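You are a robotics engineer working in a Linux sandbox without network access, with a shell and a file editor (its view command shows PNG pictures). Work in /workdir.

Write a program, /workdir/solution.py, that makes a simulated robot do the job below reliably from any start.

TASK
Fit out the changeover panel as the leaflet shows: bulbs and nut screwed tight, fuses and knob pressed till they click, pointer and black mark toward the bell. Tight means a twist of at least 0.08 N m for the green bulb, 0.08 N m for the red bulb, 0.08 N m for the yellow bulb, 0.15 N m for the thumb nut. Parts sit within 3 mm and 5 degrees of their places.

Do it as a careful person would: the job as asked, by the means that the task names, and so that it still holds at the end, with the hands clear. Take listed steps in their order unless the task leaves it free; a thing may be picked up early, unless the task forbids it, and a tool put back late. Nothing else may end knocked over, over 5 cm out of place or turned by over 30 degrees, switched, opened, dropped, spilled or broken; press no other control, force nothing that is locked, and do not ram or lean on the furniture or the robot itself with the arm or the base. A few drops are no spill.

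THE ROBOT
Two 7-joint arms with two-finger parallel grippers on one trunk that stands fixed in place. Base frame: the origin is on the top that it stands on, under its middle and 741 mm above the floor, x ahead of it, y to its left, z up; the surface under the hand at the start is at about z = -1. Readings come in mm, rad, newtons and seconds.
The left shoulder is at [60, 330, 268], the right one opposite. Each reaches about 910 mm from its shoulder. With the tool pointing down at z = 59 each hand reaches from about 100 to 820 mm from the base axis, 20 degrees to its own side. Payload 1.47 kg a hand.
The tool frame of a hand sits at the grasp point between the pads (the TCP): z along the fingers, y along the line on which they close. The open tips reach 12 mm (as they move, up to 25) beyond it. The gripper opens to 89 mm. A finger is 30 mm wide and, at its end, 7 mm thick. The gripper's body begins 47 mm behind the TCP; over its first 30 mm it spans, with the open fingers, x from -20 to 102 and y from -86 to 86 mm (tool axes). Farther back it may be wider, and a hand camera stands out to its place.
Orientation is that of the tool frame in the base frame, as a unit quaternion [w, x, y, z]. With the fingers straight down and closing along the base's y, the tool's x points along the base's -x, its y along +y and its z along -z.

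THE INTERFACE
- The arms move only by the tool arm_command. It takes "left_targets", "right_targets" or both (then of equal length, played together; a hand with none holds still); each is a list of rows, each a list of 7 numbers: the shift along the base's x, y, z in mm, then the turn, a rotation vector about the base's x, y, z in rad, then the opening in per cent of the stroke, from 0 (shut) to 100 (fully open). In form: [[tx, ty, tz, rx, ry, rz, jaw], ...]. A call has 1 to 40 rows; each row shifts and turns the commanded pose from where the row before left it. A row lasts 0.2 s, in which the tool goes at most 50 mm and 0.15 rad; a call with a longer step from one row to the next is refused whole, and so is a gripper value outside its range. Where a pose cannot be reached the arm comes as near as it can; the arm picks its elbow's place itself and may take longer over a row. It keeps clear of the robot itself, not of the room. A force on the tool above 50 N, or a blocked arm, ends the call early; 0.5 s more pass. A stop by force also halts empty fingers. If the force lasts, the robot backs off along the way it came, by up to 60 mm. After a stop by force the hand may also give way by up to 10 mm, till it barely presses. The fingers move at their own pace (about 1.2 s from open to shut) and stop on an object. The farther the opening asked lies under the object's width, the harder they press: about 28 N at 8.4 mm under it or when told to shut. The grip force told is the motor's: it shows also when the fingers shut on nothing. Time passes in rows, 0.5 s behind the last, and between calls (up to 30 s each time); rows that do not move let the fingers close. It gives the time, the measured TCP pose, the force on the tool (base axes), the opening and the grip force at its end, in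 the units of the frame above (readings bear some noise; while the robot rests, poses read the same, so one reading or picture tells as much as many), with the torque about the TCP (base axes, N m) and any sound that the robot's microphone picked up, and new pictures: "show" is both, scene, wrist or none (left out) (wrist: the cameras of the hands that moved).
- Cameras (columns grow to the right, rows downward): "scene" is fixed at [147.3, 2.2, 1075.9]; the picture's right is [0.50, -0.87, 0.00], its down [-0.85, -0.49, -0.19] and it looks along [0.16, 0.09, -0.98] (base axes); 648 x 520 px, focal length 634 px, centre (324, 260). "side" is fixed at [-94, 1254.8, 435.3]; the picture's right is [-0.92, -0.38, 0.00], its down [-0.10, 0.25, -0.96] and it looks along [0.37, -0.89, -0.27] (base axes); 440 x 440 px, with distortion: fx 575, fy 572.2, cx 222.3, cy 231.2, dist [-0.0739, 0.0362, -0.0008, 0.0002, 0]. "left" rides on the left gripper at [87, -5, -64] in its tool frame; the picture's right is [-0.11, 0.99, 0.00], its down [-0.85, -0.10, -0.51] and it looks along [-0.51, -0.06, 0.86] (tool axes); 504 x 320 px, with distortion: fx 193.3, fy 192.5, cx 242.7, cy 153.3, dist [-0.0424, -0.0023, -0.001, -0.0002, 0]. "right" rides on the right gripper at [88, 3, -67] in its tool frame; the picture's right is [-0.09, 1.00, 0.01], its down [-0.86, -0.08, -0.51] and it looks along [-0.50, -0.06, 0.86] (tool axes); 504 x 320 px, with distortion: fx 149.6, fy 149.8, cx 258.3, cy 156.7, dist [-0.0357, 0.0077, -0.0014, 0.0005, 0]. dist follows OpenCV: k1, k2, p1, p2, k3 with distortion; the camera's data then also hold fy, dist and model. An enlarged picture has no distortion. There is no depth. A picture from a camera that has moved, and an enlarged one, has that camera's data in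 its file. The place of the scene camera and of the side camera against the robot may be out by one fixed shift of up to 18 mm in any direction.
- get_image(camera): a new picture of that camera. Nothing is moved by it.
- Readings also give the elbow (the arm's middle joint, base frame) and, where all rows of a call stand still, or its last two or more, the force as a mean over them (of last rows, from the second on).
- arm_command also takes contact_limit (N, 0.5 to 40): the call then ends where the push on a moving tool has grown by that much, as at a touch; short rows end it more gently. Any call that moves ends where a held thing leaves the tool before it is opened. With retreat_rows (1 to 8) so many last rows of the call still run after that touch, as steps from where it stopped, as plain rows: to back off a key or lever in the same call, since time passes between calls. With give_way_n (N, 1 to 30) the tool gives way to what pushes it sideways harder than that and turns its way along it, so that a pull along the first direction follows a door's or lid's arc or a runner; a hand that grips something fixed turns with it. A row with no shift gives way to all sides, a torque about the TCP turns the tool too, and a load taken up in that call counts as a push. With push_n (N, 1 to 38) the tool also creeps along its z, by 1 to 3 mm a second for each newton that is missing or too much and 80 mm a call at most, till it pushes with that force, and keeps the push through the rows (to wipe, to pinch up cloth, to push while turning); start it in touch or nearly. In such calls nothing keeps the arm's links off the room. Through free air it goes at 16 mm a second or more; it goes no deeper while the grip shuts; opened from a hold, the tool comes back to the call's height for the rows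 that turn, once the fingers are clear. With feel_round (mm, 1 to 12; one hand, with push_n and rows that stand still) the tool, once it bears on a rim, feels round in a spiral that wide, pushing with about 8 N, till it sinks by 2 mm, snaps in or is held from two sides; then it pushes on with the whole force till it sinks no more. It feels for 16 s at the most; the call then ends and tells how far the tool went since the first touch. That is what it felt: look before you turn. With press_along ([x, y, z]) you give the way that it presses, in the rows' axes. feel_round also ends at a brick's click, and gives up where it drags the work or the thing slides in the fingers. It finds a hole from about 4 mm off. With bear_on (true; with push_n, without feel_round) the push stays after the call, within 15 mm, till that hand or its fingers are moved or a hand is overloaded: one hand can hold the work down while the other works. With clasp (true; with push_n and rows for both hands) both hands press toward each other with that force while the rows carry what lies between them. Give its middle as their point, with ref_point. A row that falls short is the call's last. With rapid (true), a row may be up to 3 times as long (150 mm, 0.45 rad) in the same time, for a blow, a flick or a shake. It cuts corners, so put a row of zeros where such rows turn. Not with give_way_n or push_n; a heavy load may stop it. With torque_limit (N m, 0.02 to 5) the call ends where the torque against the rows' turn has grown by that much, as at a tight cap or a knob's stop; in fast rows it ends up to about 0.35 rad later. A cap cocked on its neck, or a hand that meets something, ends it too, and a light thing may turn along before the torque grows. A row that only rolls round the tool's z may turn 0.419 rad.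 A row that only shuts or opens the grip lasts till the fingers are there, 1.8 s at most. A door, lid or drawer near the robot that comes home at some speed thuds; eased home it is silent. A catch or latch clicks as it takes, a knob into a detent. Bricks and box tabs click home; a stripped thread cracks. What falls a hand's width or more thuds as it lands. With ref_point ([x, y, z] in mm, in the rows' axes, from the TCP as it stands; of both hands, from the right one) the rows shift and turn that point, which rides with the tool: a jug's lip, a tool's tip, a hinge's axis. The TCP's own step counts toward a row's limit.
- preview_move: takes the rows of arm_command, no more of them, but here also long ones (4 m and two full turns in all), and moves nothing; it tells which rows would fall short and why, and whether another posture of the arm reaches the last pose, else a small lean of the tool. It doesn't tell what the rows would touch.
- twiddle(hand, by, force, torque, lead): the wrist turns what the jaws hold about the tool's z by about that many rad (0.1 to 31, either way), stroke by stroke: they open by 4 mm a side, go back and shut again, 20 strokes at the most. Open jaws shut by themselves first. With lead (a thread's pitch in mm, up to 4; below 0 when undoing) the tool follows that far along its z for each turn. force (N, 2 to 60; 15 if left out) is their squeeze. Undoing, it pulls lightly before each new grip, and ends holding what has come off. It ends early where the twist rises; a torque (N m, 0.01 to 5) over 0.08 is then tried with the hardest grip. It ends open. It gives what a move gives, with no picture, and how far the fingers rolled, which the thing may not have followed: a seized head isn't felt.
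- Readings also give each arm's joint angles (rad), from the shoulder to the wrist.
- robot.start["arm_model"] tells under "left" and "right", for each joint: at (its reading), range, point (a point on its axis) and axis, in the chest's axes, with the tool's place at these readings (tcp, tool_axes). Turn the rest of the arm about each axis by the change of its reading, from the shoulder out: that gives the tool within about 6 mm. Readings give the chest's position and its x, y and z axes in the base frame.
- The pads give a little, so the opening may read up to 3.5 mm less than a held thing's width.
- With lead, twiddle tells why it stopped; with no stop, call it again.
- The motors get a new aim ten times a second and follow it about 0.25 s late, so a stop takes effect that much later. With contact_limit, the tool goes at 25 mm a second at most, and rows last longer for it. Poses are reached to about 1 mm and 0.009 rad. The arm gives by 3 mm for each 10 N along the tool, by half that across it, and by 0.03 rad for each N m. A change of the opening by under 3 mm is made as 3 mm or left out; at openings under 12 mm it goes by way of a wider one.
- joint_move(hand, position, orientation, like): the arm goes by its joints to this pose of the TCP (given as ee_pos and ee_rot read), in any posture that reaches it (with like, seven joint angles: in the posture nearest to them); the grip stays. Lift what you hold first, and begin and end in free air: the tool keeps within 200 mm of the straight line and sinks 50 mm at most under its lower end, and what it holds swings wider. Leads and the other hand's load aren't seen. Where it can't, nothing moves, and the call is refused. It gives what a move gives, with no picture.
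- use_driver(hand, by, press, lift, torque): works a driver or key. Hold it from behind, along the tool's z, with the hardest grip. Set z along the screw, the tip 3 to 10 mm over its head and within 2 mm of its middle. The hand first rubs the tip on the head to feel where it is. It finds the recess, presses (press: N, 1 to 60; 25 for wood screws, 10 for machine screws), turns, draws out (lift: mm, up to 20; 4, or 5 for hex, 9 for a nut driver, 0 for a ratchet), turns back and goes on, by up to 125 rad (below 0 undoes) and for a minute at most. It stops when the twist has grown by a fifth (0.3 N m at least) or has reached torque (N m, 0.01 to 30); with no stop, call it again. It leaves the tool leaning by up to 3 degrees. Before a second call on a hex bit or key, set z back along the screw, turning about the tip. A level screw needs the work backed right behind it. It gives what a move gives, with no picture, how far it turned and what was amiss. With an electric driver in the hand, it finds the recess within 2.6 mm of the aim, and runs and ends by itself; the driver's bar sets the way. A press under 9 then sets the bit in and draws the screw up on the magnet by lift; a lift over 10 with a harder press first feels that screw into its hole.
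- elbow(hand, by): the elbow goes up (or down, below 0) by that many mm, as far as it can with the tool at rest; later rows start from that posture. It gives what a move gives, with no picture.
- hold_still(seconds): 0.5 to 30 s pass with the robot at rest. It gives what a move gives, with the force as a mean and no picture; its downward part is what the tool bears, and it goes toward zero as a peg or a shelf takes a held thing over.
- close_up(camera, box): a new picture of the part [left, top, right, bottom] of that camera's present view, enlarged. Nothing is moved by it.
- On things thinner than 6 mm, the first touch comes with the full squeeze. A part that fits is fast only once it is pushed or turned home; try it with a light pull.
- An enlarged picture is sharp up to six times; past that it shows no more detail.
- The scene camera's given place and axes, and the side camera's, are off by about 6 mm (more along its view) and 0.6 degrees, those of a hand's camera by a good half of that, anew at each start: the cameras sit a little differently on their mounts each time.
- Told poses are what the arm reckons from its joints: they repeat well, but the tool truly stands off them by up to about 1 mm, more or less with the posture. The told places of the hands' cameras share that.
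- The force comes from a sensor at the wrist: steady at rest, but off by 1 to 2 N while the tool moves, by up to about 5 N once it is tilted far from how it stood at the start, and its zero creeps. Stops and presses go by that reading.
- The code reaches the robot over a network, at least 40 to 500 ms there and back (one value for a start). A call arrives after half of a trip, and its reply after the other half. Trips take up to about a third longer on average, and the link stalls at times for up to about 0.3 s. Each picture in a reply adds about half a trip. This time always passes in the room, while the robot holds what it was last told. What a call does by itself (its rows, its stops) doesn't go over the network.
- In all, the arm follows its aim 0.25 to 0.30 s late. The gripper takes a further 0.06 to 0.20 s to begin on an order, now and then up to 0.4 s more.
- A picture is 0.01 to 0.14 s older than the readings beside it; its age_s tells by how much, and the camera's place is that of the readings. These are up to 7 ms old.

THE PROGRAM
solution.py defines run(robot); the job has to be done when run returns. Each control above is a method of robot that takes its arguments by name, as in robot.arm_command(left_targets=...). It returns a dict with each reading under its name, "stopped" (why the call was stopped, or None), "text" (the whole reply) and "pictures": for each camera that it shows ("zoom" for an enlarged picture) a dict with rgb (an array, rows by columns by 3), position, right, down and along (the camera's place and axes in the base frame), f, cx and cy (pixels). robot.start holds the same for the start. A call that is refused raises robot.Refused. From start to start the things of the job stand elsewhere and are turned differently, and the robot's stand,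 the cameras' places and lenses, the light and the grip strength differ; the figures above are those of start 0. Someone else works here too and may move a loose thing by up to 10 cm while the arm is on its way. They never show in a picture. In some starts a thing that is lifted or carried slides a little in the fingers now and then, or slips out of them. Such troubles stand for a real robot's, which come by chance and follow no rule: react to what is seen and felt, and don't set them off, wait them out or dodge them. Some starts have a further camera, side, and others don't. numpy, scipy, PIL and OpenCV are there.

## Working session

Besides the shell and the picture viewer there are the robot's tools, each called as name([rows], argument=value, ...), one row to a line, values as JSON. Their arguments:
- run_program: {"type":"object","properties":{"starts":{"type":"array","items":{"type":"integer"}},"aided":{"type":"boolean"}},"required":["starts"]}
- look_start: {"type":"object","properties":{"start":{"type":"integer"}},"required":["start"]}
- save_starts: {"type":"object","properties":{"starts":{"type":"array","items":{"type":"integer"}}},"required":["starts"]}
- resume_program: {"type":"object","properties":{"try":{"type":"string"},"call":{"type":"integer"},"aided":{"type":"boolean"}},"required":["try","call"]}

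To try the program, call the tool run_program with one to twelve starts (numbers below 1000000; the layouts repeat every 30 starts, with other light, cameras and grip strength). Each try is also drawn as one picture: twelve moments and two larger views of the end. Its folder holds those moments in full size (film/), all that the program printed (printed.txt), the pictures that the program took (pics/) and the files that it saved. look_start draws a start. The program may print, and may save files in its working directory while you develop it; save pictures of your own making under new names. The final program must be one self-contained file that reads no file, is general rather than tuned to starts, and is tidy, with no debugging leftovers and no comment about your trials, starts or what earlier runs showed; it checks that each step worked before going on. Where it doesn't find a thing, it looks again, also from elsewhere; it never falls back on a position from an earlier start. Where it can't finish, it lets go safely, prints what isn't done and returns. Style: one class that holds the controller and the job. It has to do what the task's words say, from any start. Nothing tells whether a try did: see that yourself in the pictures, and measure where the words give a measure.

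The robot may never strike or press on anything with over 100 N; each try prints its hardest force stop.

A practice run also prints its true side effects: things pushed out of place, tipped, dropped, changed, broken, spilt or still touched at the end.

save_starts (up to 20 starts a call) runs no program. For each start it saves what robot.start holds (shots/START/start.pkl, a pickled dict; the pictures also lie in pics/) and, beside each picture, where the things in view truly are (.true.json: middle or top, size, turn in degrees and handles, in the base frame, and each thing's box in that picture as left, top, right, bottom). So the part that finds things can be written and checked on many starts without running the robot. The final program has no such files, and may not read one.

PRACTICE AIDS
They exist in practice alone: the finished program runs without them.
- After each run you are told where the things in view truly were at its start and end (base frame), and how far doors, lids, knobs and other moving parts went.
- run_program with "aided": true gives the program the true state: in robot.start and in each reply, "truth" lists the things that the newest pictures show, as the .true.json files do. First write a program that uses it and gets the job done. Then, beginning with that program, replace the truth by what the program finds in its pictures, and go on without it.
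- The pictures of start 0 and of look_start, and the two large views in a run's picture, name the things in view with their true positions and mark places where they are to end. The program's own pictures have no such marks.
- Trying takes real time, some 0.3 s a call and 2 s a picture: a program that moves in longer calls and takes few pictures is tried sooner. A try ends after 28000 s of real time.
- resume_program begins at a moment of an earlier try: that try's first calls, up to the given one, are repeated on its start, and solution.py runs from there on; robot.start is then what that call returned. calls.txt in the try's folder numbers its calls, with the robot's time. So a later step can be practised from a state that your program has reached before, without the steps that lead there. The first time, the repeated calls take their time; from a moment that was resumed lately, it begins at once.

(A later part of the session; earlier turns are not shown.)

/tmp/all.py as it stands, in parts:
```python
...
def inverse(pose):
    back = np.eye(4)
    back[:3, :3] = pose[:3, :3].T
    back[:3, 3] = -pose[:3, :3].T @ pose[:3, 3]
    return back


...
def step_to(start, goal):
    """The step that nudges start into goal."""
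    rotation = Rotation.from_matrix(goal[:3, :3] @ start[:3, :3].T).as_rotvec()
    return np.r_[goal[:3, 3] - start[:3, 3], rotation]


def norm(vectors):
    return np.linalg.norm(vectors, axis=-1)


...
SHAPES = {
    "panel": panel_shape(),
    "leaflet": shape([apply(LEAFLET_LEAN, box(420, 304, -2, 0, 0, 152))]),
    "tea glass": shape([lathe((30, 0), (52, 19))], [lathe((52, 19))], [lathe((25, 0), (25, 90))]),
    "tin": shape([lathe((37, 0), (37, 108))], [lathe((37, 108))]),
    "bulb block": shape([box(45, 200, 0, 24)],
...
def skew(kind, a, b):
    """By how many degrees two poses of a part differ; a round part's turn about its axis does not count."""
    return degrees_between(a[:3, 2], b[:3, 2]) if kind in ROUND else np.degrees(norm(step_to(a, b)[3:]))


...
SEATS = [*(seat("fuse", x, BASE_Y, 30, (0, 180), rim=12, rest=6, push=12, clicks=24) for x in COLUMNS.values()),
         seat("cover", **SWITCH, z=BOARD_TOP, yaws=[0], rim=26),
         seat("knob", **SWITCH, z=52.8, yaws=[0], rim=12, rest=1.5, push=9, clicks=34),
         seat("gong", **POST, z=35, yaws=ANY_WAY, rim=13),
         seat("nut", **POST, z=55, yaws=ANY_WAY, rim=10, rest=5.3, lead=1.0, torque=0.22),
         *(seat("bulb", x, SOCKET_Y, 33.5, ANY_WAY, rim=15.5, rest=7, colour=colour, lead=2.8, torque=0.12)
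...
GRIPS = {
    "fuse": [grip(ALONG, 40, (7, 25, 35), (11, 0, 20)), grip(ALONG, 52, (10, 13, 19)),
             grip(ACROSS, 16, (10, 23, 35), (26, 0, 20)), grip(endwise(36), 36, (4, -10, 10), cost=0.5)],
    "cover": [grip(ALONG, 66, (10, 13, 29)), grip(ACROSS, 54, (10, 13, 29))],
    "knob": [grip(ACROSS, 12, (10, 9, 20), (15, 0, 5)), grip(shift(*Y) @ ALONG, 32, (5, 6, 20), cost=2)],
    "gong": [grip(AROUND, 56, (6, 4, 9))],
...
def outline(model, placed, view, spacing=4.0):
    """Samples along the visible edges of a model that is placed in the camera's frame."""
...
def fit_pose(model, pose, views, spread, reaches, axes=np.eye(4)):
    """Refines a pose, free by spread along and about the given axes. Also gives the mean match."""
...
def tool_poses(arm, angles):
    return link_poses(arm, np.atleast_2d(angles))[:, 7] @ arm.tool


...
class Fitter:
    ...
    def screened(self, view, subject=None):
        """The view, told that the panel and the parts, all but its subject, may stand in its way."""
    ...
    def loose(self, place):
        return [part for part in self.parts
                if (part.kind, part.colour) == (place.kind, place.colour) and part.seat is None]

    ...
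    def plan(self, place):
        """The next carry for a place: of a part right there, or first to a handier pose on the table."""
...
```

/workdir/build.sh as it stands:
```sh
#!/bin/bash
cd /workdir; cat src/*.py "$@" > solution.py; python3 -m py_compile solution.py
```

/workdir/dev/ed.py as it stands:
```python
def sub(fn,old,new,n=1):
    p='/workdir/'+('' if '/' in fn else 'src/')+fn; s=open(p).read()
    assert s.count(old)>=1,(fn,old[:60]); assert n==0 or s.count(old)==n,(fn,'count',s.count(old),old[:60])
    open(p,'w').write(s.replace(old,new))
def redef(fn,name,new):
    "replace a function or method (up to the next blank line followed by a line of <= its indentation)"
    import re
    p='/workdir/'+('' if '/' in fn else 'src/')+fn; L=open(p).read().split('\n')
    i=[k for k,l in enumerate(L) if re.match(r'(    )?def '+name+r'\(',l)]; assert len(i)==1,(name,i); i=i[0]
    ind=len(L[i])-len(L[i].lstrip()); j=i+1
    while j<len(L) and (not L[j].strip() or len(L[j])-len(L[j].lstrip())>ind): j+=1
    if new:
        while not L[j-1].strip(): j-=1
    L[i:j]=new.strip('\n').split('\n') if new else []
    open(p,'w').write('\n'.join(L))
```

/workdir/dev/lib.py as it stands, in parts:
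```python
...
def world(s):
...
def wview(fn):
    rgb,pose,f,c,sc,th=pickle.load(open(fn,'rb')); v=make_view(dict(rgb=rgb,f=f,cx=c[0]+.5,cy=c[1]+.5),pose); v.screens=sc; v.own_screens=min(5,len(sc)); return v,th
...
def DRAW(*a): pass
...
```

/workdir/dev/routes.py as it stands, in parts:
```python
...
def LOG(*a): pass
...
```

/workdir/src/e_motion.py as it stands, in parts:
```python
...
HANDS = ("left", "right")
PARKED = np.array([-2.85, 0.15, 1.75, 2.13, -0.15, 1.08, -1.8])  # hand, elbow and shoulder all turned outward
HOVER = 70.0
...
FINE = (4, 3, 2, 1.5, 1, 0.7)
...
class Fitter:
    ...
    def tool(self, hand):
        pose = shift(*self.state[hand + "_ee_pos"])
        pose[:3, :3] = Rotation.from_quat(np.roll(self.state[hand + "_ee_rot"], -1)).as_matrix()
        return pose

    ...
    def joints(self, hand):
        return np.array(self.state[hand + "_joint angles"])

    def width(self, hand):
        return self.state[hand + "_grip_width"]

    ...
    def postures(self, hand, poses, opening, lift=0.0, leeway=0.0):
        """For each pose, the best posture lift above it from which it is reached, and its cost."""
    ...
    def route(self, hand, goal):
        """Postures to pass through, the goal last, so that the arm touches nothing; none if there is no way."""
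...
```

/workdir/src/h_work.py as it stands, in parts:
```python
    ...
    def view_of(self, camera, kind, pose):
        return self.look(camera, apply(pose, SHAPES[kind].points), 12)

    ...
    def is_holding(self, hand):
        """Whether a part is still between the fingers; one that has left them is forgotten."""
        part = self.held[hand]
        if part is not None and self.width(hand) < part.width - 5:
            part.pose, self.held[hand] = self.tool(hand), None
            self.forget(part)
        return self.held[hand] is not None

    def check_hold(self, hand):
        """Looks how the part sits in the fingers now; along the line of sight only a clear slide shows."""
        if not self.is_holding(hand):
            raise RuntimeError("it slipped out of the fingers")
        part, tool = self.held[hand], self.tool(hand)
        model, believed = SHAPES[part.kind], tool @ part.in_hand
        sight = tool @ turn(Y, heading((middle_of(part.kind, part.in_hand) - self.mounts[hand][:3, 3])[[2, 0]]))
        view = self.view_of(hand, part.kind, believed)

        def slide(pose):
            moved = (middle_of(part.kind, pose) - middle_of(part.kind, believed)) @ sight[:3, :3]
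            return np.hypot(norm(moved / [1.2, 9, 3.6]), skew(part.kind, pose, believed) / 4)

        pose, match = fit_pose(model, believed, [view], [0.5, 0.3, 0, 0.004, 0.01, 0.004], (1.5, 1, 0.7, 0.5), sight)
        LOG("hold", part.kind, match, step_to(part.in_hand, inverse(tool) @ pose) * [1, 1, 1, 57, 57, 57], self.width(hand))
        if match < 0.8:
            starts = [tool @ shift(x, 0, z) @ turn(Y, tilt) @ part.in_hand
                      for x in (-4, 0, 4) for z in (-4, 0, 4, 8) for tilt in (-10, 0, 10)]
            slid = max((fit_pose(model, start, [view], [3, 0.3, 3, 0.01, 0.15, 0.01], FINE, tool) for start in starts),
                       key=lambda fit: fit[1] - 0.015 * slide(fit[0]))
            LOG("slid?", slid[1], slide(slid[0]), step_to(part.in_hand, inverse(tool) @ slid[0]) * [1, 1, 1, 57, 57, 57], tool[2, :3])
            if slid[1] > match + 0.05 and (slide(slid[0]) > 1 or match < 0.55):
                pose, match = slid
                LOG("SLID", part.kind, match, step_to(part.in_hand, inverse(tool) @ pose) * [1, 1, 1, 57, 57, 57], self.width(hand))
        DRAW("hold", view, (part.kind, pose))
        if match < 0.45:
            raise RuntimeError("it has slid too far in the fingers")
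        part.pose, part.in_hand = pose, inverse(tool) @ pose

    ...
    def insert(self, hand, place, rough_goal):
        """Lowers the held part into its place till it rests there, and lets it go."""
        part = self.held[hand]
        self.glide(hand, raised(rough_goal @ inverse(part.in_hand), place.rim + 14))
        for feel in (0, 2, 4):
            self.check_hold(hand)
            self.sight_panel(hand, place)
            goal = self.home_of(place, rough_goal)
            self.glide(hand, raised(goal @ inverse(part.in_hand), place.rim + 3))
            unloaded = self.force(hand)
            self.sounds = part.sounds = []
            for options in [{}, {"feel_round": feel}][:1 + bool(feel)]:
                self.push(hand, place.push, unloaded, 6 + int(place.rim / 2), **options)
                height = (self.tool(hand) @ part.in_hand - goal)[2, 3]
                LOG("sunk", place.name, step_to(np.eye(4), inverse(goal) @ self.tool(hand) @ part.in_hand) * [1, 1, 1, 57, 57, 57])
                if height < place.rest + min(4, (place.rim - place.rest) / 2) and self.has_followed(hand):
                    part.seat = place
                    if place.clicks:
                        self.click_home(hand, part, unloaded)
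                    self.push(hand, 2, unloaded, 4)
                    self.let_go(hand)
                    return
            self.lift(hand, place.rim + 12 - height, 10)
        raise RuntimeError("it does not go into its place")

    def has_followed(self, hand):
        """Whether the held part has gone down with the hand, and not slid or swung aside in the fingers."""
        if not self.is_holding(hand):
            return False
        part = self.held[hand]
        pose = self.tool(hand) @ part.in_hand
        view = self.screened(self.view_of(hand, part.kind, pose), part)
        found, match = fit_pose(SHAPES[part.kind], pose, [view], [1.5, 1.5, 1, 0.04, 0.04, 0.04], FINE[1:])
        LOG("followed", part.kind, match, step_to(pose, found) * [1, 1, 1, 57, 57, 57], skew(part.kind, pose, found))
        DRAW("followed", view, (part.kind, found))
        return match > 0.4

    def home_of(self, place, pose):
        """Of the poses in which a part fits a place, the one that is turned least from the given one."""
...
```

```bash
cd /workdir && cat dev/mont2.py; python3 dev/mont2.py 2 035:12:90 035:12:95 035:12:99 035:12:101; cat dev/sl.sh
```

```text
import sys,glob,cv2,numpy as np
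from PIL import Image
cols=int(sys.argv[1]); ims=[]; W=1512//cols
for a in sys.argv[2:]:
    r,s,n=a.split(':')
    for fn in sorted(glob.glob(f'/workdir/runs/{int(r):03d}_start{s}/'+(f'v{int(n):04d}_*' if n.isdigit() else n))):
        im=np.array(Image.open(fn).convert('RGB')); k=min(W/im.shape[1],(W*320//504)/im.shape[0]); im=cv2.resize(im,None,fx=k,fy=k,interpolation=cv2.INTER_AREA)
        c=np.zeros((W*320//504+1,W+1,3),np.uint8); c[:im.shape[0],:im.shape[1]]=im
        cv2.putText(c,s+' '+fn.split('/')[-1],(4,16),0,0.5,(255,255,0),1); ims.append(c)
while len(ims)%cols: ims.append(np.zeros_like(ims[0]))
Image.fromarray(np.vstack([np.hstack(ims[i:i+cols]) for i in range(0,len(ims),cols)])).save('/tmp/a.png')
#!/bin/bash
# short log
cat /workdir/runs/$1/log.txt | sed -E "s/ +> (arm_command|joint_move) (left|right) (\{[^}]*\}) \[[^]]*, ([-0-9.]+)\] F (\[[^]]*\]) T \[[^]]*\] w ([0-9.]+) [0-9.]+/ > \3 z\4 F\5 w\6/; s/  +/ /g; s/'//g; s/; the commanded pose is now the measured one//" | grep -v "contact_limit.*\[\]$\|\] found \|^ \[\|\] way\|\] located\|\] calib\|\] leaflet\|\] tin\|\] tea" | cut -c1-${2:-190}
```

View /tmp/a.png

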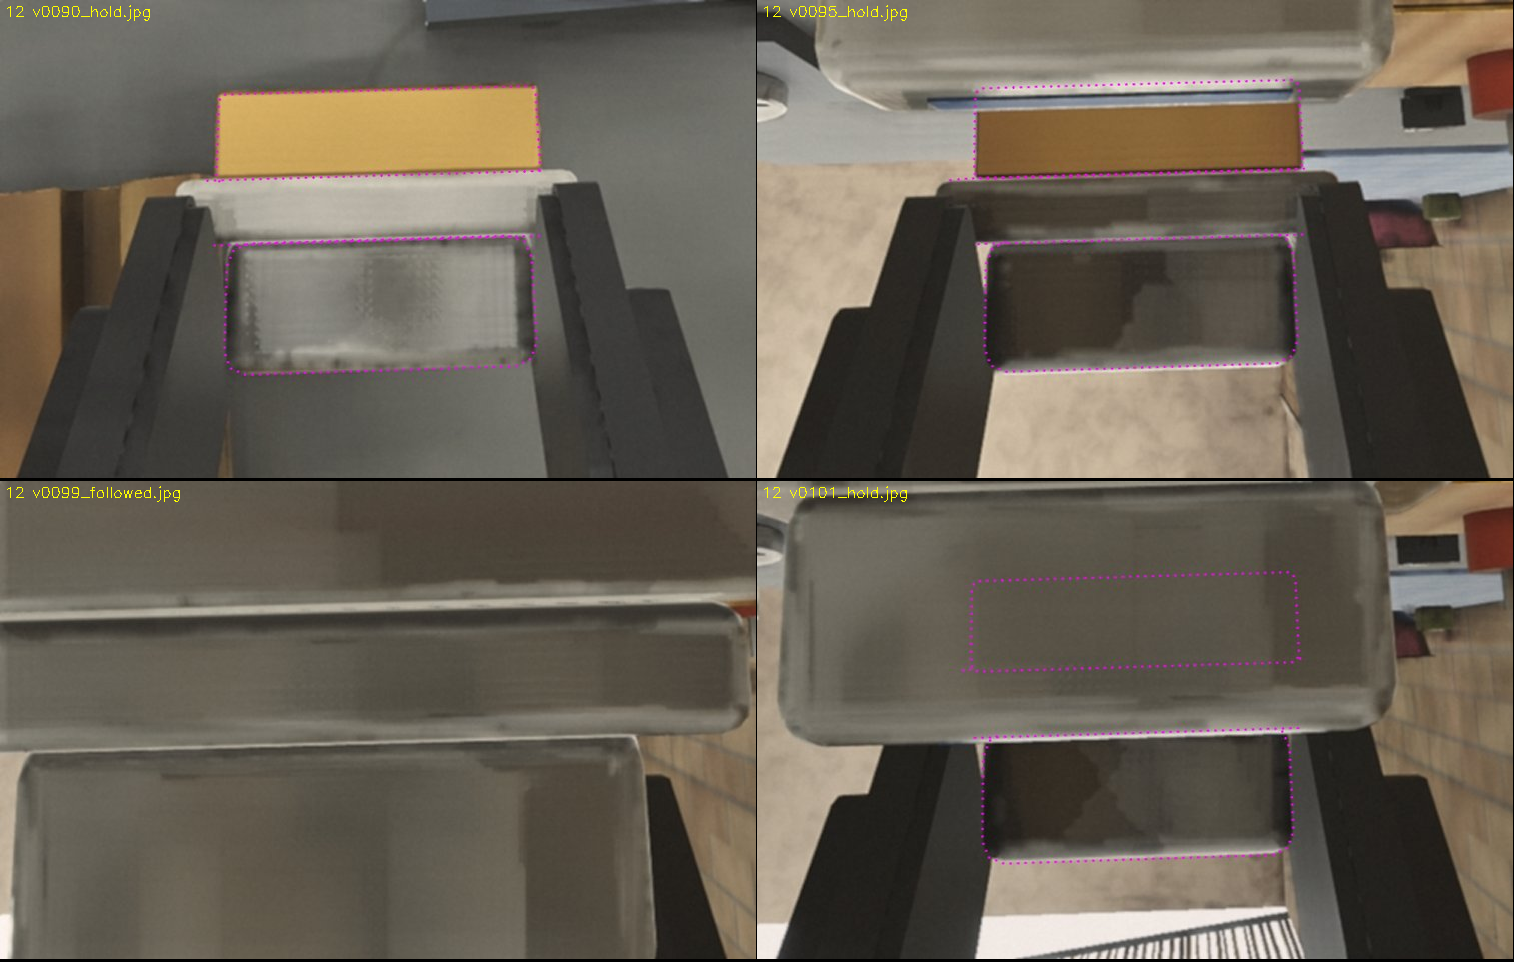

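```bash
cd /workdir && cat > /tmp/fo.py <<'E'
exec(open('dev/lib.py').read())
R=[]
for fn in sorted(glob.glob('runs/035*/w*_followed.pkl')):
    v,th=wview(fn); k,p=th[0]
    n=len(outline(SHAPES[k],inverse(v.pose)@p,v).pixels)
    m=fit_pose(SHAPES[k],p,[v],[1.5,1.5,1,.04,.04,.04],FINE[1:])[1]
    R.append((k,n,round(m,2)))
for k in GRIPS: print(k,sorted((n,m) for kk,n,m in R if kk==k)[:8])
E
python3 /tmp/fo.py
```

```text
fuse [(0, 0.0), (0, 0.0), (0, 0.0), (0, 0.0), (10, 0.35), (243, 0.89), (254, 0.94), (299, 0.83)]
cover [(307, 0.92), (342, 0.87), (349, 0.88), (351, 0.82), (351, 0.82), (353, 0.88), (360, 0.91), (362, 0.89)]
knob [(167, 0.92), (172, 0.93), (173, 0.85), (174, 0.81), (176, 0.79), (177, 0.83), (179, 0.83), (190, 0.87)]
gong [(283, 0.92), (296, 0.87), (300, 0.8), (309, 0.86), (310, 0.88), (311, 0.91), (316, 0.88), (318, 0.76)]
nut [(232, 0.84), (234, 0.7), (237, 0.86), (246, 0.88), (250, 0.87), (251, 0.85), (253, 0.8), (256, 0.84)]
bulb [(151, 0.83), (152, 0.84), (152, 0.87), (153, 0.86), (154, 0.85), (156, 0.9), (157, 0.81), (158, 0.81)]
```

```bash
cd /workdir && cat > /tmp/ed3.py <<'E'
exec(open('/workdir/dev/ed.py').read())
redef('h_work.py','has_followed','''
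    def has_followed(self, hand):
        """Whether the held part has gone down with the hand, as far as its neighbours let it be seen."""
        if not self.is_holding(hand):
            return False
        part = self.held[hand]
        model, pose = SHAPES[part.kind], self.tool(hand) @ part.in_hand
        view = self.screened(self.view_of(hand, part.kind, pose), part)
        _, match = fit_pose(model, pose, [view], [1.5, 1.5, 1, 0.04, 0.04, 0.04], FINE[1:])
        LOG("followed", part.kind, match, step_to(pose, _) * [1, 1, 1, 57, 57, 57], skew(part.kind, pose, _))
        DRAW("followed", view, (part.kind, _))
        return match > 0.4 or len(outline(model, inverse(view.pose) @ pose, view).pixels) < 80
''')
sub('h_work.py','''        view = self.view_of(hand, part.kind, believed)
''','''        view = self.screened(self.view_of(hand, part.kind, believed), part)
''')
sub('h_work.py','place.rim + 14))','place.rim + 18))')
sub('h_work.py','place.rim + 12 - height, 10)','place.rim + 20 - height, 10)')
E
python3 /tmp/ed3.py; cat dev/routes.py
```

```text
exec(open('/workdir/dev/lib.py').read())
def LOG(*a): pass
for s in map(int,sys.argv[1:]):
    f=world(s); f.state=dict(f.state); t0=time.time(); out=[]; TT=[0]; N=[0]
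    def go(h,q,tag):
        if q is not PARKED: go(HANDS[h=='left'],PARKED,tag+'P')
        if np.abs(f.joints(h)-q).max()<0.01: return
        t=time.time(); R=f.route(h,q); t=time.time()-t; TT[0]+=t; N[0]+=len(R)
        P=tool_poses(f.arms[h],np.array([f.joints(h),*R]))[:,:3,3]
        if not R or len(R)>4 or t>3 or (f.held[h] is not None and P[:,2].max()>200): out.append(f"{tag}:{h[0]} n{len(R)} {t:.0f}s z{P[:,2].max():.0f}")
        f.state[h+'_joint angles']=q
    def hov(h,pose,tag):
        q,c=f.postures(h,pose[None],f.width(h),HOVER,leeway=4); go(h,q[0],tag)
    for h in HANDS: go(h,PARKED,'0')
    for pl in SEATS:
        for k in range(4):
            try: p=f.plan(pl); part=p.part
            except RuntimeError: part=f.loose(pl)[0]; out.append(f"{pl.kind[0]}:NONE{part.pose[:2,3].round()}"); break
            h=p.hand; f.state[h+'_grip_width']=p.hold.opening
            hov(h,part.pose@p.hold.pose,pl.kind[0]+'-pick')
            f.held[h]=part; part.in_hand=inverse(p.hold.pose); f.state[h+'_grip_width']=p.hold.width
            hov(h,p.goal@p.hold.pose,pl.kind[0]+'-carry'); f.held[h]=None; f.state[h+'_grip_width']+=9
            part.pose=p.goal
            if p.is_last: break
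        part.seat=pl; part.pose=f.fixtures['panel']@pl.poses[0]
    print(s,f'{time.time()-t0:.0f}s route {TT[0]:.0f}s legs {N[0]}',' | '.join(out),flush=True)
```

```bash
cd /workdir && cat > dev/mkcarry.py <<'E'
exec(open('/workdir/dev/lib.py').read())
def LOG(*a): pass
for s in map(int,sys.argv[1:]):
    f=world(s); f.state=dict(f.state); D=[]
    def q_of(h,pose): return f.postures(h,pose[None],f.width(h),HOVER,leeway=4)[0][0]
    for pl in SEATS:
        for k in range(4):
            for h in HANDS: f.state[h+'_joint angles']=PARKED
            try: p=f.plan(pl); part=p.part
            except RuntimeError: part=f.loose(pl)[0]; print(s,'NONE',pl.name); break
            h=p.hand; f.state[h+'_grip_width']=p.hold.opening; f.state[h+'_joint angles']=q_of(h,part.pose@p.hold.pose)
            f.held[h]=part; part.in_hand=inverse(p.hold.pose); f.state[h+'_grip_width']=p.hold.width
            st={k:v for k,v in f.state.items() if k!='pictures'}
            D.append(pickle.dumps((h,q_of(h,p.goal@p.hold.pose),st,f.parts,f.held))); f.held[h]=None
            part.pose=p.goal
            if p.is_last: break
        part.seat=pl; part.pose=f.fixtures['panel']@pl.poses[0]
    pickle.dump(D,open(f'/tmp/carry{s}.pkl','wb'))
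E
cat > dev/evcarry.py <<'E'
exec(open('/workdir/dev/lib.py').read())
def LOG(*a): pass
R=[]
for fn in sorted(glob.glob('/tmp/carry*.pkl')):
    s=int(re.findall(r'\d+',fn)[0]); f=world(s)
    for d in pickle.load(open(fn,'rb')):
        h,q,f.state,f.parts,f.held=pickle.loads(d); t=time.time(); W=[f.joints(h)]+f.route(h,q); t=time.time()-t
        if len(W)<2: print('noway',s); continue
        Q=np.vstack([np.linspace(a,b,20) for a,b in zip(W,W[1:])]); P=tool_poses(f.arms[h],Q)[:,:3,3]; ds=norm(np.diff(P,axis=0))
        R.append((P[:,2].max()-f.table,P[:,2].max()-max(P[0,2],P[-1,2]),(P[1:,2]*ds).sum()/ds.sum()-f.table,ds.sum(),ds.sum()/norm(P[-1]-P[0]),len(W)-1,t))
R=np.array(R); print(len(R),'max z, bulge, mean z, length, ratio, legs, time'); print(np.percentile(R,[50,80,95,100],axis=0))
E
export OMP_NUM_THREADS=1; (timeout 500 python3 dev/mkcarry.py 0 1 2 3 13 & timeout 500 python3 dev/mkcarry.py 6 9 14 18 36; wait); python3 dev/evcarry.py
```

```text
121 max z, bulge, mean z, length, ratio, legs, time
[[150.33   0.   124.97 296.55   1.05   1.     0.35]
 [156.45  12.1  137.17 403.11   1.16   2.     0.54]
 [184.12  40.2  144.56 536.22   1.55   2.     1.34]
 [209.75  74.3  172.66 684.2    2.33   3.     1.8 ]]
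```

```bash
cd /workdir && ./build.sh dev/dbg.py dev/main.py
```

```text
(no output)
```

run_program(starts=[36,12,0,1,2,3,6,9,18,48])

```text
start 36: the program ran to its end; ended at 1633 s after 674 calls; force stops 0; side effects: none; picture: runs/036_start36/film.png
truly, at the start (base frame, mm): changeover panel middle [289.0, 192.0, 29.0], turned -80.0 degrees; switch cover middle [525.0, -129.0, 12.0], turned 176.0 degrees; bell gong middle [113.0, 1.0, 7.0], turned -77.0 degrees; green bulb middle [114.0, 243.0, 11.0], turned 122.0 degrees; red bulb middle [408.0, 471.0, 11.0], turned -6.0 degrees; yellow bulb middle [440.0, 243.0, 11.0], turned 31.0 degrees; porcelain fuse middle [16.0, 233.0, 8.0], turned -53.0 degrees; porcelain fuse middle [291.0, 632.0, 8.0], turned 49.0 degrees; porcelain fuse middle [72.0, 545.0, 8.0], turned -103.0 degrees; pointer knob middle [116.0, 100.0, 7.0], turned -180.0 degrees; thumb nut middle [396.0, -82.0, 4.0], turned 15.0 degrees; grooved block middle [272.0, 515.0, 6.0], turned -74.0 degrees; leaflet middle [607.0, 255.0, 129.0], turned -81.0 degrees; bulb block middle [252.0, 423.0, 9.0], turned -82.0 degrees; istikan tea glass middle [482.0, 739.0, 42.0], turned -65.0 degrees; blue-rimmed tea saucer middle [482.0, 739.0, 6.0], turned -77.0 degrees
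truly, at the end (base frame, mm): changeover panel middle [289.0, 191.0, 29.0], turned -80.0 degrees; switch cover middle [259.0, 76.0, 34.0], turned -80.0 degrees; bell gong middle [371.0, 97.0, 42.0], turned -80.0 degrees; green bulb middle [336.0, 327.0, 61.0], turned -149.0 degrees; red bulb middle [348.0, 261.0, 61.0], turned -109.0 degrees; yellow bulb middle [360.0, 195.0, 61.0], turned 166.0 degrees; porcelain fuse middle [218.0, 305.0, 45.0], turned -80.0 degrees; porcelain fuse middle [230.0, 239.0, 45.0], turned 100.0 degrees; porcelain fuse middle [242.0, 174.0, 45.0], turned -80.0 degrees; pointer knob middle [261.0, 76.0, 60.0], turned -79.0 degrees; thumb nut middle [372.0, 97.0, 59.0], turned 27.0 degrees; istikan tea glass middle [482.0, 739.0, 42.0], turned -65.0 degrees; grooved block middle [271.0, 515.0, 6.0], turned -74.0 degrees; blue-rimmed tea saucer middle [482.0, 739.0, 6.0], turned -77.0 degrees; bulb block middle [252.0, 423.0, 9.0], turned -82.0 degrees
fuse: stopped (left hand): the held thing left the tool; the commanded pose is now the measured one
green bulb: it slipped out of the fingers
The panel is fitted out.

start 12: the program ran to its end; ended at 1395 s after 554 calls; force stops 0; side effects: none; picture: runs/036_start12/film.png
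truly, at the start (base frame, mm): changeover panel middle [305.0, -141.0, 23.0], turned -86.0 degrees; switch cover middle [271.0, -408.0, 6.0], turned -85.0 degrees; bell gong middle [298.0, -533.0, 1.0], turned -19.0 degrees; green bulb middle [407.0, 288.0, 5.0], turned 59.0 degrees; red bulb middle [462.0, -168.0, 5.0], turned -54.0 degrees; yellow bulb middle [102.0, -131.0, 5.0], turned -25.0 degrees; porcelain fuse middle [455.0, 6.0, 2.0], turned -100.0 degrees; porcelain fuse middle [77.0, 198.0, 2.0], turned -152.0 degrees; porcelain fuse middle [182.0, 254.0, 2.0], turned -3.0 degrees; pointer knob middle [417.0, -450.0, 1.0], turned 108.0 degrees; thumb nut middle [564.0, -499.0, -2.0], turned 119.0 degrees; leaflet middle [636.0, -104.0, 123.0], turned -85.0 degrees; bulb block middle [287.0, 120.0, 3.0], turned -85.0 degrees; grooved block middle [275.0, 197.0, 0.0], turned -89.0 degrees
truly, at the end (base frame, mm): changeover panel middle [306.0, -141.0, 23.0], turned -86.0 degrees; switch cover middle [264.0, -252.0, 28.0], turned -86.0 degrees; bell gong middle [377.0, -244.0, 35.0], turned -27.0 degrees; green bulb middle [366.0, -11.0, 54.0], turned -119.0 degrees; red bulb middle [371.0, -78.0, 54.0], turned 166.0 degrees; yellow bulb middle [376.0, -145.0, 54.0], turned -168.0 degrees; porcelain fuse middle [247.0, -20.0, 39.0], turned 94.0 degrees; porcelain fuse middle [257.0, -154.0, 39.0], turned -86.0 degrees; porcelain fuse middle [252.0, -87.0, 39.0], turned 94.0 degrees; pointer knob middle [265.0, -252.0, 54.0], turned -86.0 degrees; thumb nut middle [378.0, -244.0, 52.0], turned -157.0 degrees; scrap tray middle [187.0, 1010.0, 2.0], turned -85.0 degrees; tomato paste tin middle [585.0, 812.0, 48.0], turned -72.0 degrees
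fuse: the left arm finds no free way there
fuse: it does not lie as it was thought to
The panel is fitted out.

start 0: the program ran to its end; ended at 1033 s after 422 calls; force stops 0; side effects: none; picture: runs/036_start0/film.png
truly, at the start (base frame, mm): changeover panel middle [299.0, 65.0, 32.0], turned -85.0 degrees; switch cover middle [336.0, -282.0, 14.0], turned -85.0 degrees; bell gong middle [373.0, -163.0, 9.0], turned -20.0 degrees; green bulb middle [171.0, 485.0, 13.0], turned 104.0 degrees; red bulb middle [458.0, 123.0, 13.0], turned 81.0 degrees; yellow bulb middle [470.0, 228.0, 13.0], turned -108.0 degrees; porcelain fuse middle [287.0, 487.0, 10.0], turned -21.0 degrees; porcelain fuse middle [455.0, 320.0, 10.0], turned -84.0 degrees; porcelain fuse middle [485.0, 424.0, 10.0], turned 40.0 degrees; pointer knob middle [160.0, -250.0, 10.0], turned 38.0 degrees; thumb nut middle [434.0, -318.0, 6.0], turned -46.0 degrees; bulb block middle [275.0, 310.0, 11.0], turned -82.0 degrees; grooved block middle [242.0, 382.0, 9.0], turned -82.0 degrees; leaflet middle [624.0, 162.0, 132.0], turned -87.0 degrees; istikan tea glass middle [571.0, 607.0, 44.0], turned -29.0 degrees
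truly, at the end (base frame, mm): changeover panel middle [299.0, 65.0, 32.0], turned -85.0 degrees; switch cover middle [259.0, -47.0, 36.0], turned -85.0 degrees; bell gong middle [372.0, -36.0, 44.0], turned -10.0 degrees; green bulb middle [357.0, 196.0, 63.0], turned -124.0 degrees; red bulb middle [363.0, 129.0, 63.0], turned 138.0 degrees; yellow bulb middle [369.0, 62.0, 63.0], turned 168.0 degrees; porcelain fuse middle [250.0, 52.0, 47.0], turned -85.0 degrees; porcelain fuse middle [244.0, 118.0, 47.0], turned 95.0 degrees; porcelain fuse middle [238.0, 185.0, 47.0], turned -85.0 degrees; pointer knob middle [260.0, -47.0, 63.0], turned -85.0 degrees; thumb nut middle [372.0, -37.0, 61.0], turned 67.0 degrees; istikan tea glass middle [571.0, 607.0, 44.0], turned -29.0 degrees; blue-rimmed tea saucer middle [571.0, 607.0, 9.0], turned -41.0 degrees; grooved block middle [242.0, 382.0, 9.0], turned -82.0 degrees
The panel is fitted out.

start 1: the program ran to its end; ended at 994 s after 427 calls; force stops 0; side effects: none; picture: runs/036_start1/film.png
truly, at the start (base frame, mm): changeover panel middle [373.0, -145.0, 27.0], turned -80.0 degrees; switch cover middle [539.0, -366.0, 9.0], turned -111.0 degrees; bell gong middle [400.0, -419.0, 4.0], turned -108.0 degrees; green bulb middle [506.0, -6.0, 8.0], turned -25.0 degrees; red bulb middle [533.0, -134.0, 8.0], turned -107.0 degrees; yellow bulb middle [190.0, 230.0, 8.0], turned -149.0 degrees; porcelain fuse middle [189.0, -60.0, 5.0], turned 115.0 degrees; porcelain fuse middle [74.0, 72.0, 5.0], turned 59.0 degrees; porcelain fuse middle [518.0, 171.0, 5.0], turned 35.0 degrees; pointer knob middle [205.0, -389.0, 5.0], turned -11.0 degrees; thumb nut middle [457.0, -482.0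, 1.0], turned -162.0 degrees; bulb block middle [361.0, 94.0, 6.0], turned -81.0 degrees; leaflet middle [693.0, -96.0, 127.0], turned -84.0 degrees; grooved block middle [320.0, 162.0, 4.0], turned -80.0 degrees; broad beans tin middle [801.0, -577.0, 48.0], turned -95.0 degrees
truly, at the end (base frame, mm): changeover panel middle [373.0, -145.0, 27.0], turned -80.0 degrees; switch cover middle [343.0, -260.0, 31.0], turned -80.0 degrees; bell gong middle [456.0, -240.0, 39.0], turned -19.0 degrees; green bulb middle [420.0, -10.0, 58.0], turned -61.0 degrees; red bulb middle [432.0, -76.0, 58.0], turned 138.0 degrees; yellow bulb middle [444.0, -141.0, 58.0], turned 154.0 degrees; porcelain fuse middle [314.0, -97.0, 42.0], turned 100.0 degrees; porcelain fuse middle [326.0, -163.0, 43.0], turned -80.0 degrees; porcelain fuse middle [302.0, -31.0, 43.0], turned -80.0 degrees; pointer knob middle [345.0, -260.0, 58.0], turned -80.0 degrees; thumb nut middle [456.0, -240.0, 56.0], turned 171.0 degrees; tomato paste tin middle [566.0, 796.0, 52.0], turned -67.0 degrees
The panel is fitted out.

start 2: the program ran to its end; ended at 1459 s after 516 calls; force stops 0; side effects: none; picture: runs/036_start2/film.png
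truly, at the start (base frame, mm): changeover panel middle [273.0, -43.0, 29.0], turned -81.0 degrees; switch cover middle [333.0, -263.0, 11.0], turned 148.0 degrees; bell gong middle [257.0, -484.0, 6.0], turned 180.0 degrees; green bulb middle [111.0, -45.0, 10.0], turned 165.0 degrees; red bulb middle [480.0, 39.0, 10.0], turned 97.0 degrees; yellow bulb middle [452.0, 198.0, 10.0], turned 65.0 degrees; porcelain fuse middle [41.0, 204.0, 7.0], turned 12.0 degrees; porcelain fuse middle [202.0, 381.0, 7.0], turned -170.0 degrees; porcelain fuse middle [284.0, 364.0, 7.0], turned -13.0 degrees; pointer knob middle [220.0, -265.0, 7.0], turned 151.0 degrees; thumb nut middle [262.0, -409.0, 3.0], turned -54.0 degrees; leaflet middle [631.0, -9.0, 129.0], turned -81.0 degrees; bulb block middle [261.0, 182.0, 8.0], turned -81.0 degrees; grooved block middle [286.0, 287.0, 6.0], turned -89.0 degrees; broad beans tin middle [730.0, -497.0, 50.0], turned -43.0 degrees
truly, at the end (base frame, mm): changeover panel middle [273.0, -44.0, 29.0], turned -81.0 degrees; switch cover middle [241.0, -158.0, 33.0], turned -81.0 degrees; bell gong middle [354.0, -140.0, 41.0], turned -98.0 degrees; green bulb middle [322.0, 91.0, 60.0], turned 95.0 degrees; red bulb middle [333.0, 25.0, 60.0], turned -180.0 degrees; yellow bulb middle [344.0, -41.0, 60.0], turned 166.0 degrees; porcelain fuse middle [226.0, -61.0, 44.0], turned -81.0 degrees; porcelain fuse middle [215.0, 6.0, 44.0], turned 99.0 degrees; porcelain fuse middle [204.0, 72.0, 44.0], turned -81.0 degrees; pointer knob middle [242.0, -158.0, 60.0], turned -81.0 degrees; thumb nut middle [354.0, -140.0, 58.0], turned 79.0 degrees; tomato paste tin middle [506.0, 894.0, 54.0], turned -68.0 degrees; scrap tray middle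 [95.0, 1061.0, 7.0], turned -81.0 degrees; istikan tea glass middle [576.0, 533.0, 41.0], turned -131.0 degrees; blue-rimmed tea saucer middle [576.0, 533.0, 6.0], turned -144.0 degrees
The panel is fitted out.

start 3: the program ran to its end; ended at 1153 s after 427 calls; force stops 0; side effects: none; picture: runs/036_start3/film.png
truly, at the start (base frame, mm): changeover panel middle [296.0, 135.0, 32.0], turned -95.0 degrees; switch cover middle [292.0, -224.0, 14.0], turned 31.0 degrees; bell gong middle [376.0, -266.0, 9.0], turned -91.0 degrees; green bulb middle [441.0, 36.0, 13.0], turned -95.0 degrees; red bulb middle [520.0, 433.0, 13.0], turned 15.0 degrees; yellow bulb middle [470.0, 170.0, 13.0], turned -116.0 degrees; porcelain fuse middle [359.0, 549.0, 10.0], turned 160.0 degrees; porcelain fuse middle [479.0, 318.0, 10.0], turned -83.0 degrees; porcelain fuse middle [92.0, 220.0, 10.0], turned -67.0 degrees; pointer knob middle [446.0, -21.0, 10.0], turned -33.0 degrees; thumb nut middle [190.0, -210.0, 6.0], turned -79.0 degrees; leaflet middle [624.0, 98.0, 132.0], turned -93.0 degrees; grooved block middle [336.0, 468.0, 9.0], turned -102.0 degrees; bulb block middle [332.0, 376.0, 11.0], turned -105.0 degrees; istikan tea glass middle [659.0, 539.0, 45.0], turned -93.0 degrees; blue-rimmed tea saucer middle [659.0, 539.0, 9.0], turned -106.0 degrees
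truly, at the end (base frame, mm): changeover panel middle [296.0, 134.0, 32.0], turned -95.0 degrees; switch cover middle [236.0, 32.0, 36.0], turned -95.0 degrees; bell gong middle [350.0, 21.0, 44.0], turned -120.0 degrees; green bulb middle [377.0, 252.0, 63.0], turned -178.0 degrees; red bulb middle [371.0, 186.0, 63.0], turned 148.0 degrees; yellow bulb middle [365.0, 119.0, 63.0], turned 138.0 degrees; porcelain fuse middle [258.0, 263.0, 47.0], turned 85.0 degrees; porcelain fuse middle [251.0, 197.0, 47.0], turned 85.0 degrees; porcelain fuse middle [246.0, 130.0, 47.0], turned -95.0 degrees; pointer knob middle [237.0, 31.0, 63.0], turned -95.0 degrees; thumb nut middle [350.0, 21.0, 61.0], turned -58.0 degrees; grooved block middle [336.0, 468.0, 9.0], turned -102.0 degrees; bulb block middle [332.0, 376.0, 11.0], turned -105.0 degrees
gong: stopped (left hand): the held thing left the tool; the commanded pose is now the measured one
The panel is fitted out.

start 6: the program ran to its end; ended at 1497 s after 593 calls; force stops 0; side effects: none; picture: runs/036_start6/film.png
truly, at the start (base frame, mm): changeover panel middle [343.0, -205.0, 26.0], turned -80.0 degrees; switch cover middle [578.0, -526.0, 9.0], turned 176.0 degrees; bell gong middle [167.0, -396.0, 4.0], turned -77.0 degrees; green bulb middle [167.0, -153.0, 8.0], turned 122.0 degrees; red bulb middle [461.0, 74.0, 8.0], turned -6.0 degrees; yellow bulb middle [493.0, -154.0, 8.0], turned 31.0 degrees; porcelain fuse middle [70.0, -164.0, 5.0], turned -53.0 degrees; porcelain fuse middle [344.0, 236.0, 5.0], turned 49.0 degrees; porcelain fuse middle [126.0, 149.0, 5.0], turned -103.0 degrees; pointer knob middle [169.0, -296.0, 4.0], turned -180.0 degrees; thumb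 nut middle [449.0, -478.0, 1.0], turned 15.0 degrees; leaflet middle [660.0, -141.0, 126.0], turned -81.0 degrees; bulb block middle [306.0, 27.0, 6.0], turned -82.0 degrees; grooved block middle [325.0, 118.0, 3.0], turned -74.0 degrees
truly, at the end (base frame, mm): changeover panel middle [343.0, -204.0, 26.0], turned -80.0 degrees; switch cover middle [313.0, -319.0, 31.0], turned -80.0 degrees; bell gong middle [426.0, -299.0, 38.0], turned -35.0 degrees; green bulb middle [390.0, -69.0, 57.0], turned -139.0 degrees; red bulb middle [402.0, -135.0, 57.0], turned 153.0 degrees; yellow bulb middle [414.0, -201.0, 57.0], turned 171.0 degrees; porcelain fuse middle [296.0, -222.0, 42.0], turned -80.0 degrees; porcelain fuse middle [284.0, -156.0, 42.0], turned 100.0 degrees; porcelain fuse middle [272.0, -90.0, 42.0], turned 100.0 degrees; pointer knob middle [314.0, -319.0, 57.0], turned -80.0 degrees; thumb nut middle [426.0, -299.0, 55.0], turned 95.0 degrees; tomato paste tin middle [569.0, 733.0, 51.0], turned -69.0 degrees
fuse: stopped (left hand): the held thing left the tool; the commanded pose is now the measured one
fuse: it does not lie as it was thought to
fuse: it does not lie as it was thought to
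The panel is fitted out.

start 9: the program ran to its end; ended at 1603 s after 679 calls; force stops 0; side effects: none; picture: runs/036_start9/film.png
truly, at the start (base frame, mm): changeover panel middle [348.0, -39.0, 29.0], turned -92.0 degrees; switch cover middle [429.0, -286.0, 12.0], turned 146.0 degrees; bell gong middle [400.0, -390.0, 7.0], turned 136.0 degrees; green bulb middle [242.0, 378.0, 11.0], turned 83.0 degrees; red bulb middle [188.0, 251.0, 11.0], turned 159.0 degrees; yellow bulb middle [386.0, 383.0, 11.0], turned 82.0 degrees; porcelain fuse middle [179.0, 133.0, 8.0], turned -98.0 degrees; porcelain fuse middle [476.0, 353.0, 8.0], turned 91.0 degrees; porcelain fuse middle [507.0, -16.0, 8.0], turned -67.0 degrees; pointer knob middle [330.0, -306.0, 7.0], turned -149.0 degrees; thumb nut middle [253.0, -337.0, 4.0], turned 120.0 degrees; bulb block middle [346.0, 202.0, 9.0], turned -104.0 degrees; leaflet middle [657.0, -46.0, 129.0], turned -91.0 degrees; grooved block middle [382.0, 281.0, 6.0], turned -98.0 degrees; istikan tea glass middle [675.0, 402.0, 42.0], turned -43.0 degrees
truly, at the end (base frame, mm): changeover panel middle [348.0, -39.0, 29.0], turned -92.0 degrees; switch cover middle [294.0, -145.0, 34.0], turned -92.0 degrees; bell gong middle [400.0, -390.0, 7.0], turned 136.0 degrees; green bulb middle [242.0, 378.0, 11.0], turned 83.0 degrees; red bulb middle [188.0, 251.0, 11.0], turned 159.0 degrees; yellow bulb middle [386.0, 383.0, 11.0], turned 82.0 degrees; porcelain fuse middle [300.0, 20.0, 45.0], turned 88.0 degrees; porcelain fuse middle [303.0, 88.0, 45.0], turned -92.0 degrees; porcelain fuse middle [298.0, -46.0, 45.0], turned -92.0 degrees; pointer knob middle [309.0, -220.0, 7.0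], turned -137.0 degrees; thumb nut middle [253.0, -337.0, 4.0], turned 120.0 degrees
knob: stopped (left hand): the held thing left the tool; the commanded pose is now the measured one
knob: no hand can take it where it lies
knob: no hand can take it where it lies
knob: it does not lie as it was thought to
knob: no hand can take it where it lies
knob: it is nowhere to be seen
knob: no hand can take it where it lies
knob: it is nowhere to be seen
Not done: knob, gong, nut, green bulb, red bulb, yellow bulb, the final check

start 18: the program ran to its end; ended at 1184 s after 469 calls; force stops 0; side effects: none; picture: runs/036_start18/film.png
truly, at the start (base frame, mm): changeover panel middle [297.0, 38.0, 27.0], turned -103.0 degrees; switch cover middle [251.0, -433.0, 10.0], turned -79.0 degrees; bell gong middle [278.0, -274.0, 5.0], turned -113.0 degrees; green bulb middle [489.0, 40.0, 9.0], turned -63.0 degrees; red bulb middle [442.0, -87.0, 9.0], turned 135.0 degrees; yellow bulb middle [512.0, 436.0, 9.0], turned 99.0 degrees; porcelain fuse middle [566.0, 378.0, 6.0], turned -19.0 degrees; porcelain fuse middle [554.0, 254.0, 6.0], turned 150.0 degrees; porcelain fuse middle [186.0, 445.0, 6.0], turned -99.0 degrees; pointer knob middle [139.0, -269.0, 5.0], turned -91.0 degrees; thumb nut middle [30.0, -117.0, 2.0], turned 148.0 degrees; leaflet middle [637.0, -25.0, 127.0], turned -104.0 degrees; bulb block middle [395.0, 242.0, 7.0], turned -102.0 degrees; grooved block middle [392.0, 374.0, 4.0], turned -138.0 degrees
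truly, at the end (base frame, mm): changeover panel middle [297.0, 38.0, 27.0], turned -103.0 degrees; switch cover middle [223.0, -56.0, 32.0], turned -103.0 degrees; bell gong middle [335.0, -81.0, 40.0], turned -155.0 degrees; green bulb middle [393.0, 144.0, 58.0], turned 129.0 degrees; red bulb middle [378.0, 78.0, 58.0], turned 130.0 degrees; yellow bulb middle [363.0, 13.0, 58.0], turned 145.0 degrees; porcelain fuse middle [261.0, 106.0, 43.0], turned 77.0 degrees; porcelain fuse middle [276.0, 171.0, 43.0], turned 77.0 degrees; porcelain fuse middle [246.0, 40.0, 43.0], turned -103.0 degrees; pointer knob middle [225.0, -56.0, 58.0], turned -103.0 degrees; thumb nut middle [335.0, -82.0, 57.0], turned 128.0 degrees; broad beans tin middle [530.0, -650.0, 49.0], turned -110.0 degrees; grooved block middle [392.0, 374.0, 4.0], turned -138.0 degrees
The panel is fitted out.

start 48: the program ran to its end; ended at 1172 s after 459 calls; force stops 0; side effects: none; picture: runs/036_start48/film.png
truly, at the start (base frame, mm): changeover panel middle [346.0, 232.0, 31.0], turned -103.0 degrees; switch cover middle [300.0, -239.0, 13.0], turned -79.0 degrees; bell gong middle [327.0, -80.0, 8.0], turned -113.0 degrees; green bulb middle [538.0, 234.0, 12.0], turned -63.0 degrees; red bulb middle [491.0, 106.0, 12.0], turned 135.0 degrees; yellow bulb middle [561.0, 630.0, 12.0], turned 99.0 degrees; porcelain fuse middle [615.0, 572.0, 9.0], turned -19.0 degrees; porcelain fuse middle [603.0, 448.0, 9.0], turned 150.0 degrees; porcelain fuse middle [235.0, 639.0, 9.0], turned -99.0 degrees; pointer knob middle [188.0, -75.0, 9.0], turned -91.0 degrees; thumb nut middle [79.0, 77.0, 5.0], turned 148.0 degrees; bulb block middle [444.0, 436.0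, 10.0], turned -102.0 degrees; grooved block middle [441.0, 568.0, 8.0], turned -138.0 degrees; leaflet middle [686.0, 168.0, 131.0], turned -104.0 degrees
truly, at the end (base frame, mm): changeover panel middle [346.0, 232.0, 31.0], turned -103.0 degrees; switch cover middle [273.0, 138.0, 35.0], turned -103.0 degrees; bell gong middle [385.0, 112.0, 43.0], turned -152.0 degrees; green bulb middle [442.0, 338.0, 62.0], turned 74.0 degrees; red bulb middle [427.0, 273.0, 62.0], turned 129.0 degrees; yellow bulb middle [412.0, 207.0, 62.0], turned 158.0 degrees; porcelain fuse middle [295.0, 234.0, 47.0], turned -103.0 degrees; porcelain fuse middle [325.0, 365.0, 46.0], turned 77.0 degrees; porcelain fuse middle [310.0, 300.0, 46.0], turned 77.0 degrees; pointer knob middle [274.0, 138.0, 62.0], turned -103.0 degrees; thumb nut middle [384.0, 112.0, 60.0], turned 135.0 degrees; grooved block middle [441.0, 568.0, 8.0], turned -138.0 degrees; bulb block middle [444.0, 436.0, 10.0], turned -102.0 degrees
green bulb: it does not lie as it was thought to
The panel is fitted out.
```

```bash
cd /workdir && dev/sl.sh 036_start9 170 | awk '/PLAN knob/{p=1} p' | grep -v "^\[.*\] search\| > " | head -50; ls runs/036_start9/ | grep examine | grep jpg | head -30
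```

```text
[516 c243] PLAN knob left True 0.48 12 30 0.67 [ 329.71 -305.47 -4.69] 0.67 [ 293.63 -145.14 48.13] 0.00
[546 c251] refit knob 0.86 [-0.35 0.12 -0.29 0.33 -0.18 0.24] 0.87 0.35
[550 c254] refit knob 0.85 [-0.09 0.11 -0.24 0.23 -0.03 0.01] 0.85 0.08
[554 c256] gripped 12.00 12 22.80 [ 0. -0.1 -0.1]
[556 c258] hold knob 0.96 [-0.12 -0.06 -0.03 -0.01 -0.56 -0.11] 12.00
[558 c259] SETBACK knob stopped (left hand): the held thing left the tool 
[558 c259] SAVED 259
[568 c272] leads [[305.0, -225.0, 15.0], [320.0, -300.0, 15.0], [430.0, -230.0, 15.0]] [(knob, None)]
[568 c272] examine [ 305. -225. 15.33]
[605 c284] examine [ 320. -300. 15.33]
[647 c297] examine [ 430. -230. 15.33]
[673 c307] examine [ 305.2 -184.08 137.11]
[717 c320] examined knob 0.58 [ 309.38 -220.27 5.75] 177.99
[717 c320] SETBACK knob no hand can take it where it lies 
[717 c320] SAVED 320
[746 c332] leads [[305.0, -225.0, 15.0], [320.0, -300.0, 15.0], [400.0, -325.0, 15.0]] [(knob, None)]
[746 c332] examine [ 305. -225. 15.33]
[782 c343] examined knob 0.59 [ 308.38 -220.22 6.48] 176.51
[782 c343] SETBACK knob no hand can take it where it lies 
[782 c343] SAVED 343
[810 c355] leads [[305.0, -225.0, 15.0], [320.0, -300.0, 15.0], [400.0, -325.0, 15.0]] [(knob, None)]
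[810 c355] examine [ 305. -225. 15.33]
[849 c369] examined knob 0.57 [ 308.31 -221. 6.23] 176.62
[849 c369] PLAN knob left False 6.65 32 42 27.59 [ 309.78 -221.26 16.77] 176.62 [ 459.4 -299. 10.33] 90.00
[871 c373] refit knob 0.38 [ 0.51 0.53 -0.16 0.01 -0.08 -0.37] 0.59 14.67
[871 c373] SETBACK knob it does not lie as it was thought to 
[871 c373] SAVED 373
[881 c386] leads [[305.0, -225.0, 15.0], [320.0, -300.0, 15.0], [400.0, -325.0, 15.0]] [(knob, None)]
[881 c386] examine [ 305. -225. 15.33]
[917 c397] examined knob 0.62 [ 308.65 -220.4 5.76] 179.62
[917 c397] SETBACK knob no hand can take it where it lies 
[917 c397] SAVED 397
[946 c409] leads [[305.0, -225.0, 15.0], [320.0, -300.0, 15.0], [400.0, -325.0, 15.0]] [(knob, None)]
[946 c409] examine [ 305. -225. 15.33]
[984 c420] examine [ 320. -300. 15.33]
[1025 c433] examine [ 400. -325. 15.33]
[1240 c529] SETBACK knob it is nowhere to be seen 
[1240 c529] SAVED 529
[1248 c541] leads [[305.0, -225.0, 15.0], [320.0, -300.0, 15.0], [400.0, -325.0, 15.0]] [(knob, None)]
[1248 c541] examine [ 305. -225. 15.33]
[1285 c553] examined knob 0.62 [ 310.14 -221.57 5.92] 178.72
[1285 c553] SETBACK knob no hand can take it where it lies 
[1285 c553] SAVED 553
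[1316 c565] leads [[305.0, -225.0, 15.0], [320.0, -300.0, 15.0], [400.0, -325.0, 15.0]] [(knob, None)]
[1316 c565] examine [ 305. -225. 15.33]
[1354 c576] examine [ 320. -300. 15.33]
[1398 c589] examine [ 400. -325. 15.33]
[1594 c676] SETBACK knob it is nowhere to be seen 
[1594 c676] SAVED 676
[1602 c679] END real 2115.20 cpu 506.74 /workdir/runs/036_start9
v0209_examine0.jpg
v0209_examine1.jpg
v0209_examine2.jpg
v0219_examine0.jpg
v0219_examine1.jpg
v0219_examine2.jpg
v0231_examine0.jpg
v0231_examine1.jpg
v0231_examine2.jpg
v0243_examine0.jpg
v0243_examine1.jpg
v0243_examine2.jpg
v0284_examine0.jpg
v0284_examine1.jpg
v0284_examine2.jpg
v0297_examine0.jpg
v0297_examine1.jpg
v0297_examine2.jpg
v0307_examine0.jpg
v0307_examine1.jpg
v0307_examine2.jpg
v0320_examine0.jpg
v0320_examine1.jpg
v0320_examine2.jpg
v0343_examine0.jpg
v0343_examine1.jpg
v0343_examine2.jpg
v0369_examine0.jpg
v0369_examine1.jpg
v0369_examine2.jpg
```

```bash
cd /workdir && python3 dev/mont2.py 3 36:9:284 36:9:320 36:9:369 36:9:373; dev/sl.sh 036_start9 170 | awk '/PLAN cover/{p=1} /PLAN knob/{p=0} p' | grep -v " > " | tail -12
```

```text
[351 c179] SLID cover 0.88 [ 0.03 0.01 7.15 -0.16 -0.15 0.01] 54.00
[351 c180] panel 0.83 [ 0. -1.47 0.14] [-0.07 -0. -0.01] 0.83 0.83
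[360 c182] sunk cover [ 0.33 0.27 -0.61 -0.04 0. 0.17]
[360 c183] followed cover 0.89 [-0.22 -0.04 -0.12 -0.04 0.23 0.01] 0.24
[365 c187] inspect cover 0.96 [-0.65 0.22 -0.31 0.04 0.08 0.08]
[365 c187] SAVED 187
[374 c199] leads [[400.0, -325.0, 15.0], [430.0, -230.0, 15.0], [475.0, 315.0, 15.0]] [(knob, None)]
[374 c199] examine [ 400. -325. 15.33]
[406 c209] examine [ 430. -230. 15.33]
[432 c219] examine [475. 315. 15.33]
[475 c231] examine [ 330.13 -306.14 5.93]
[516 c243] examined knob 0.69 [ 330.25 -306.21 5.92] 0.67
```

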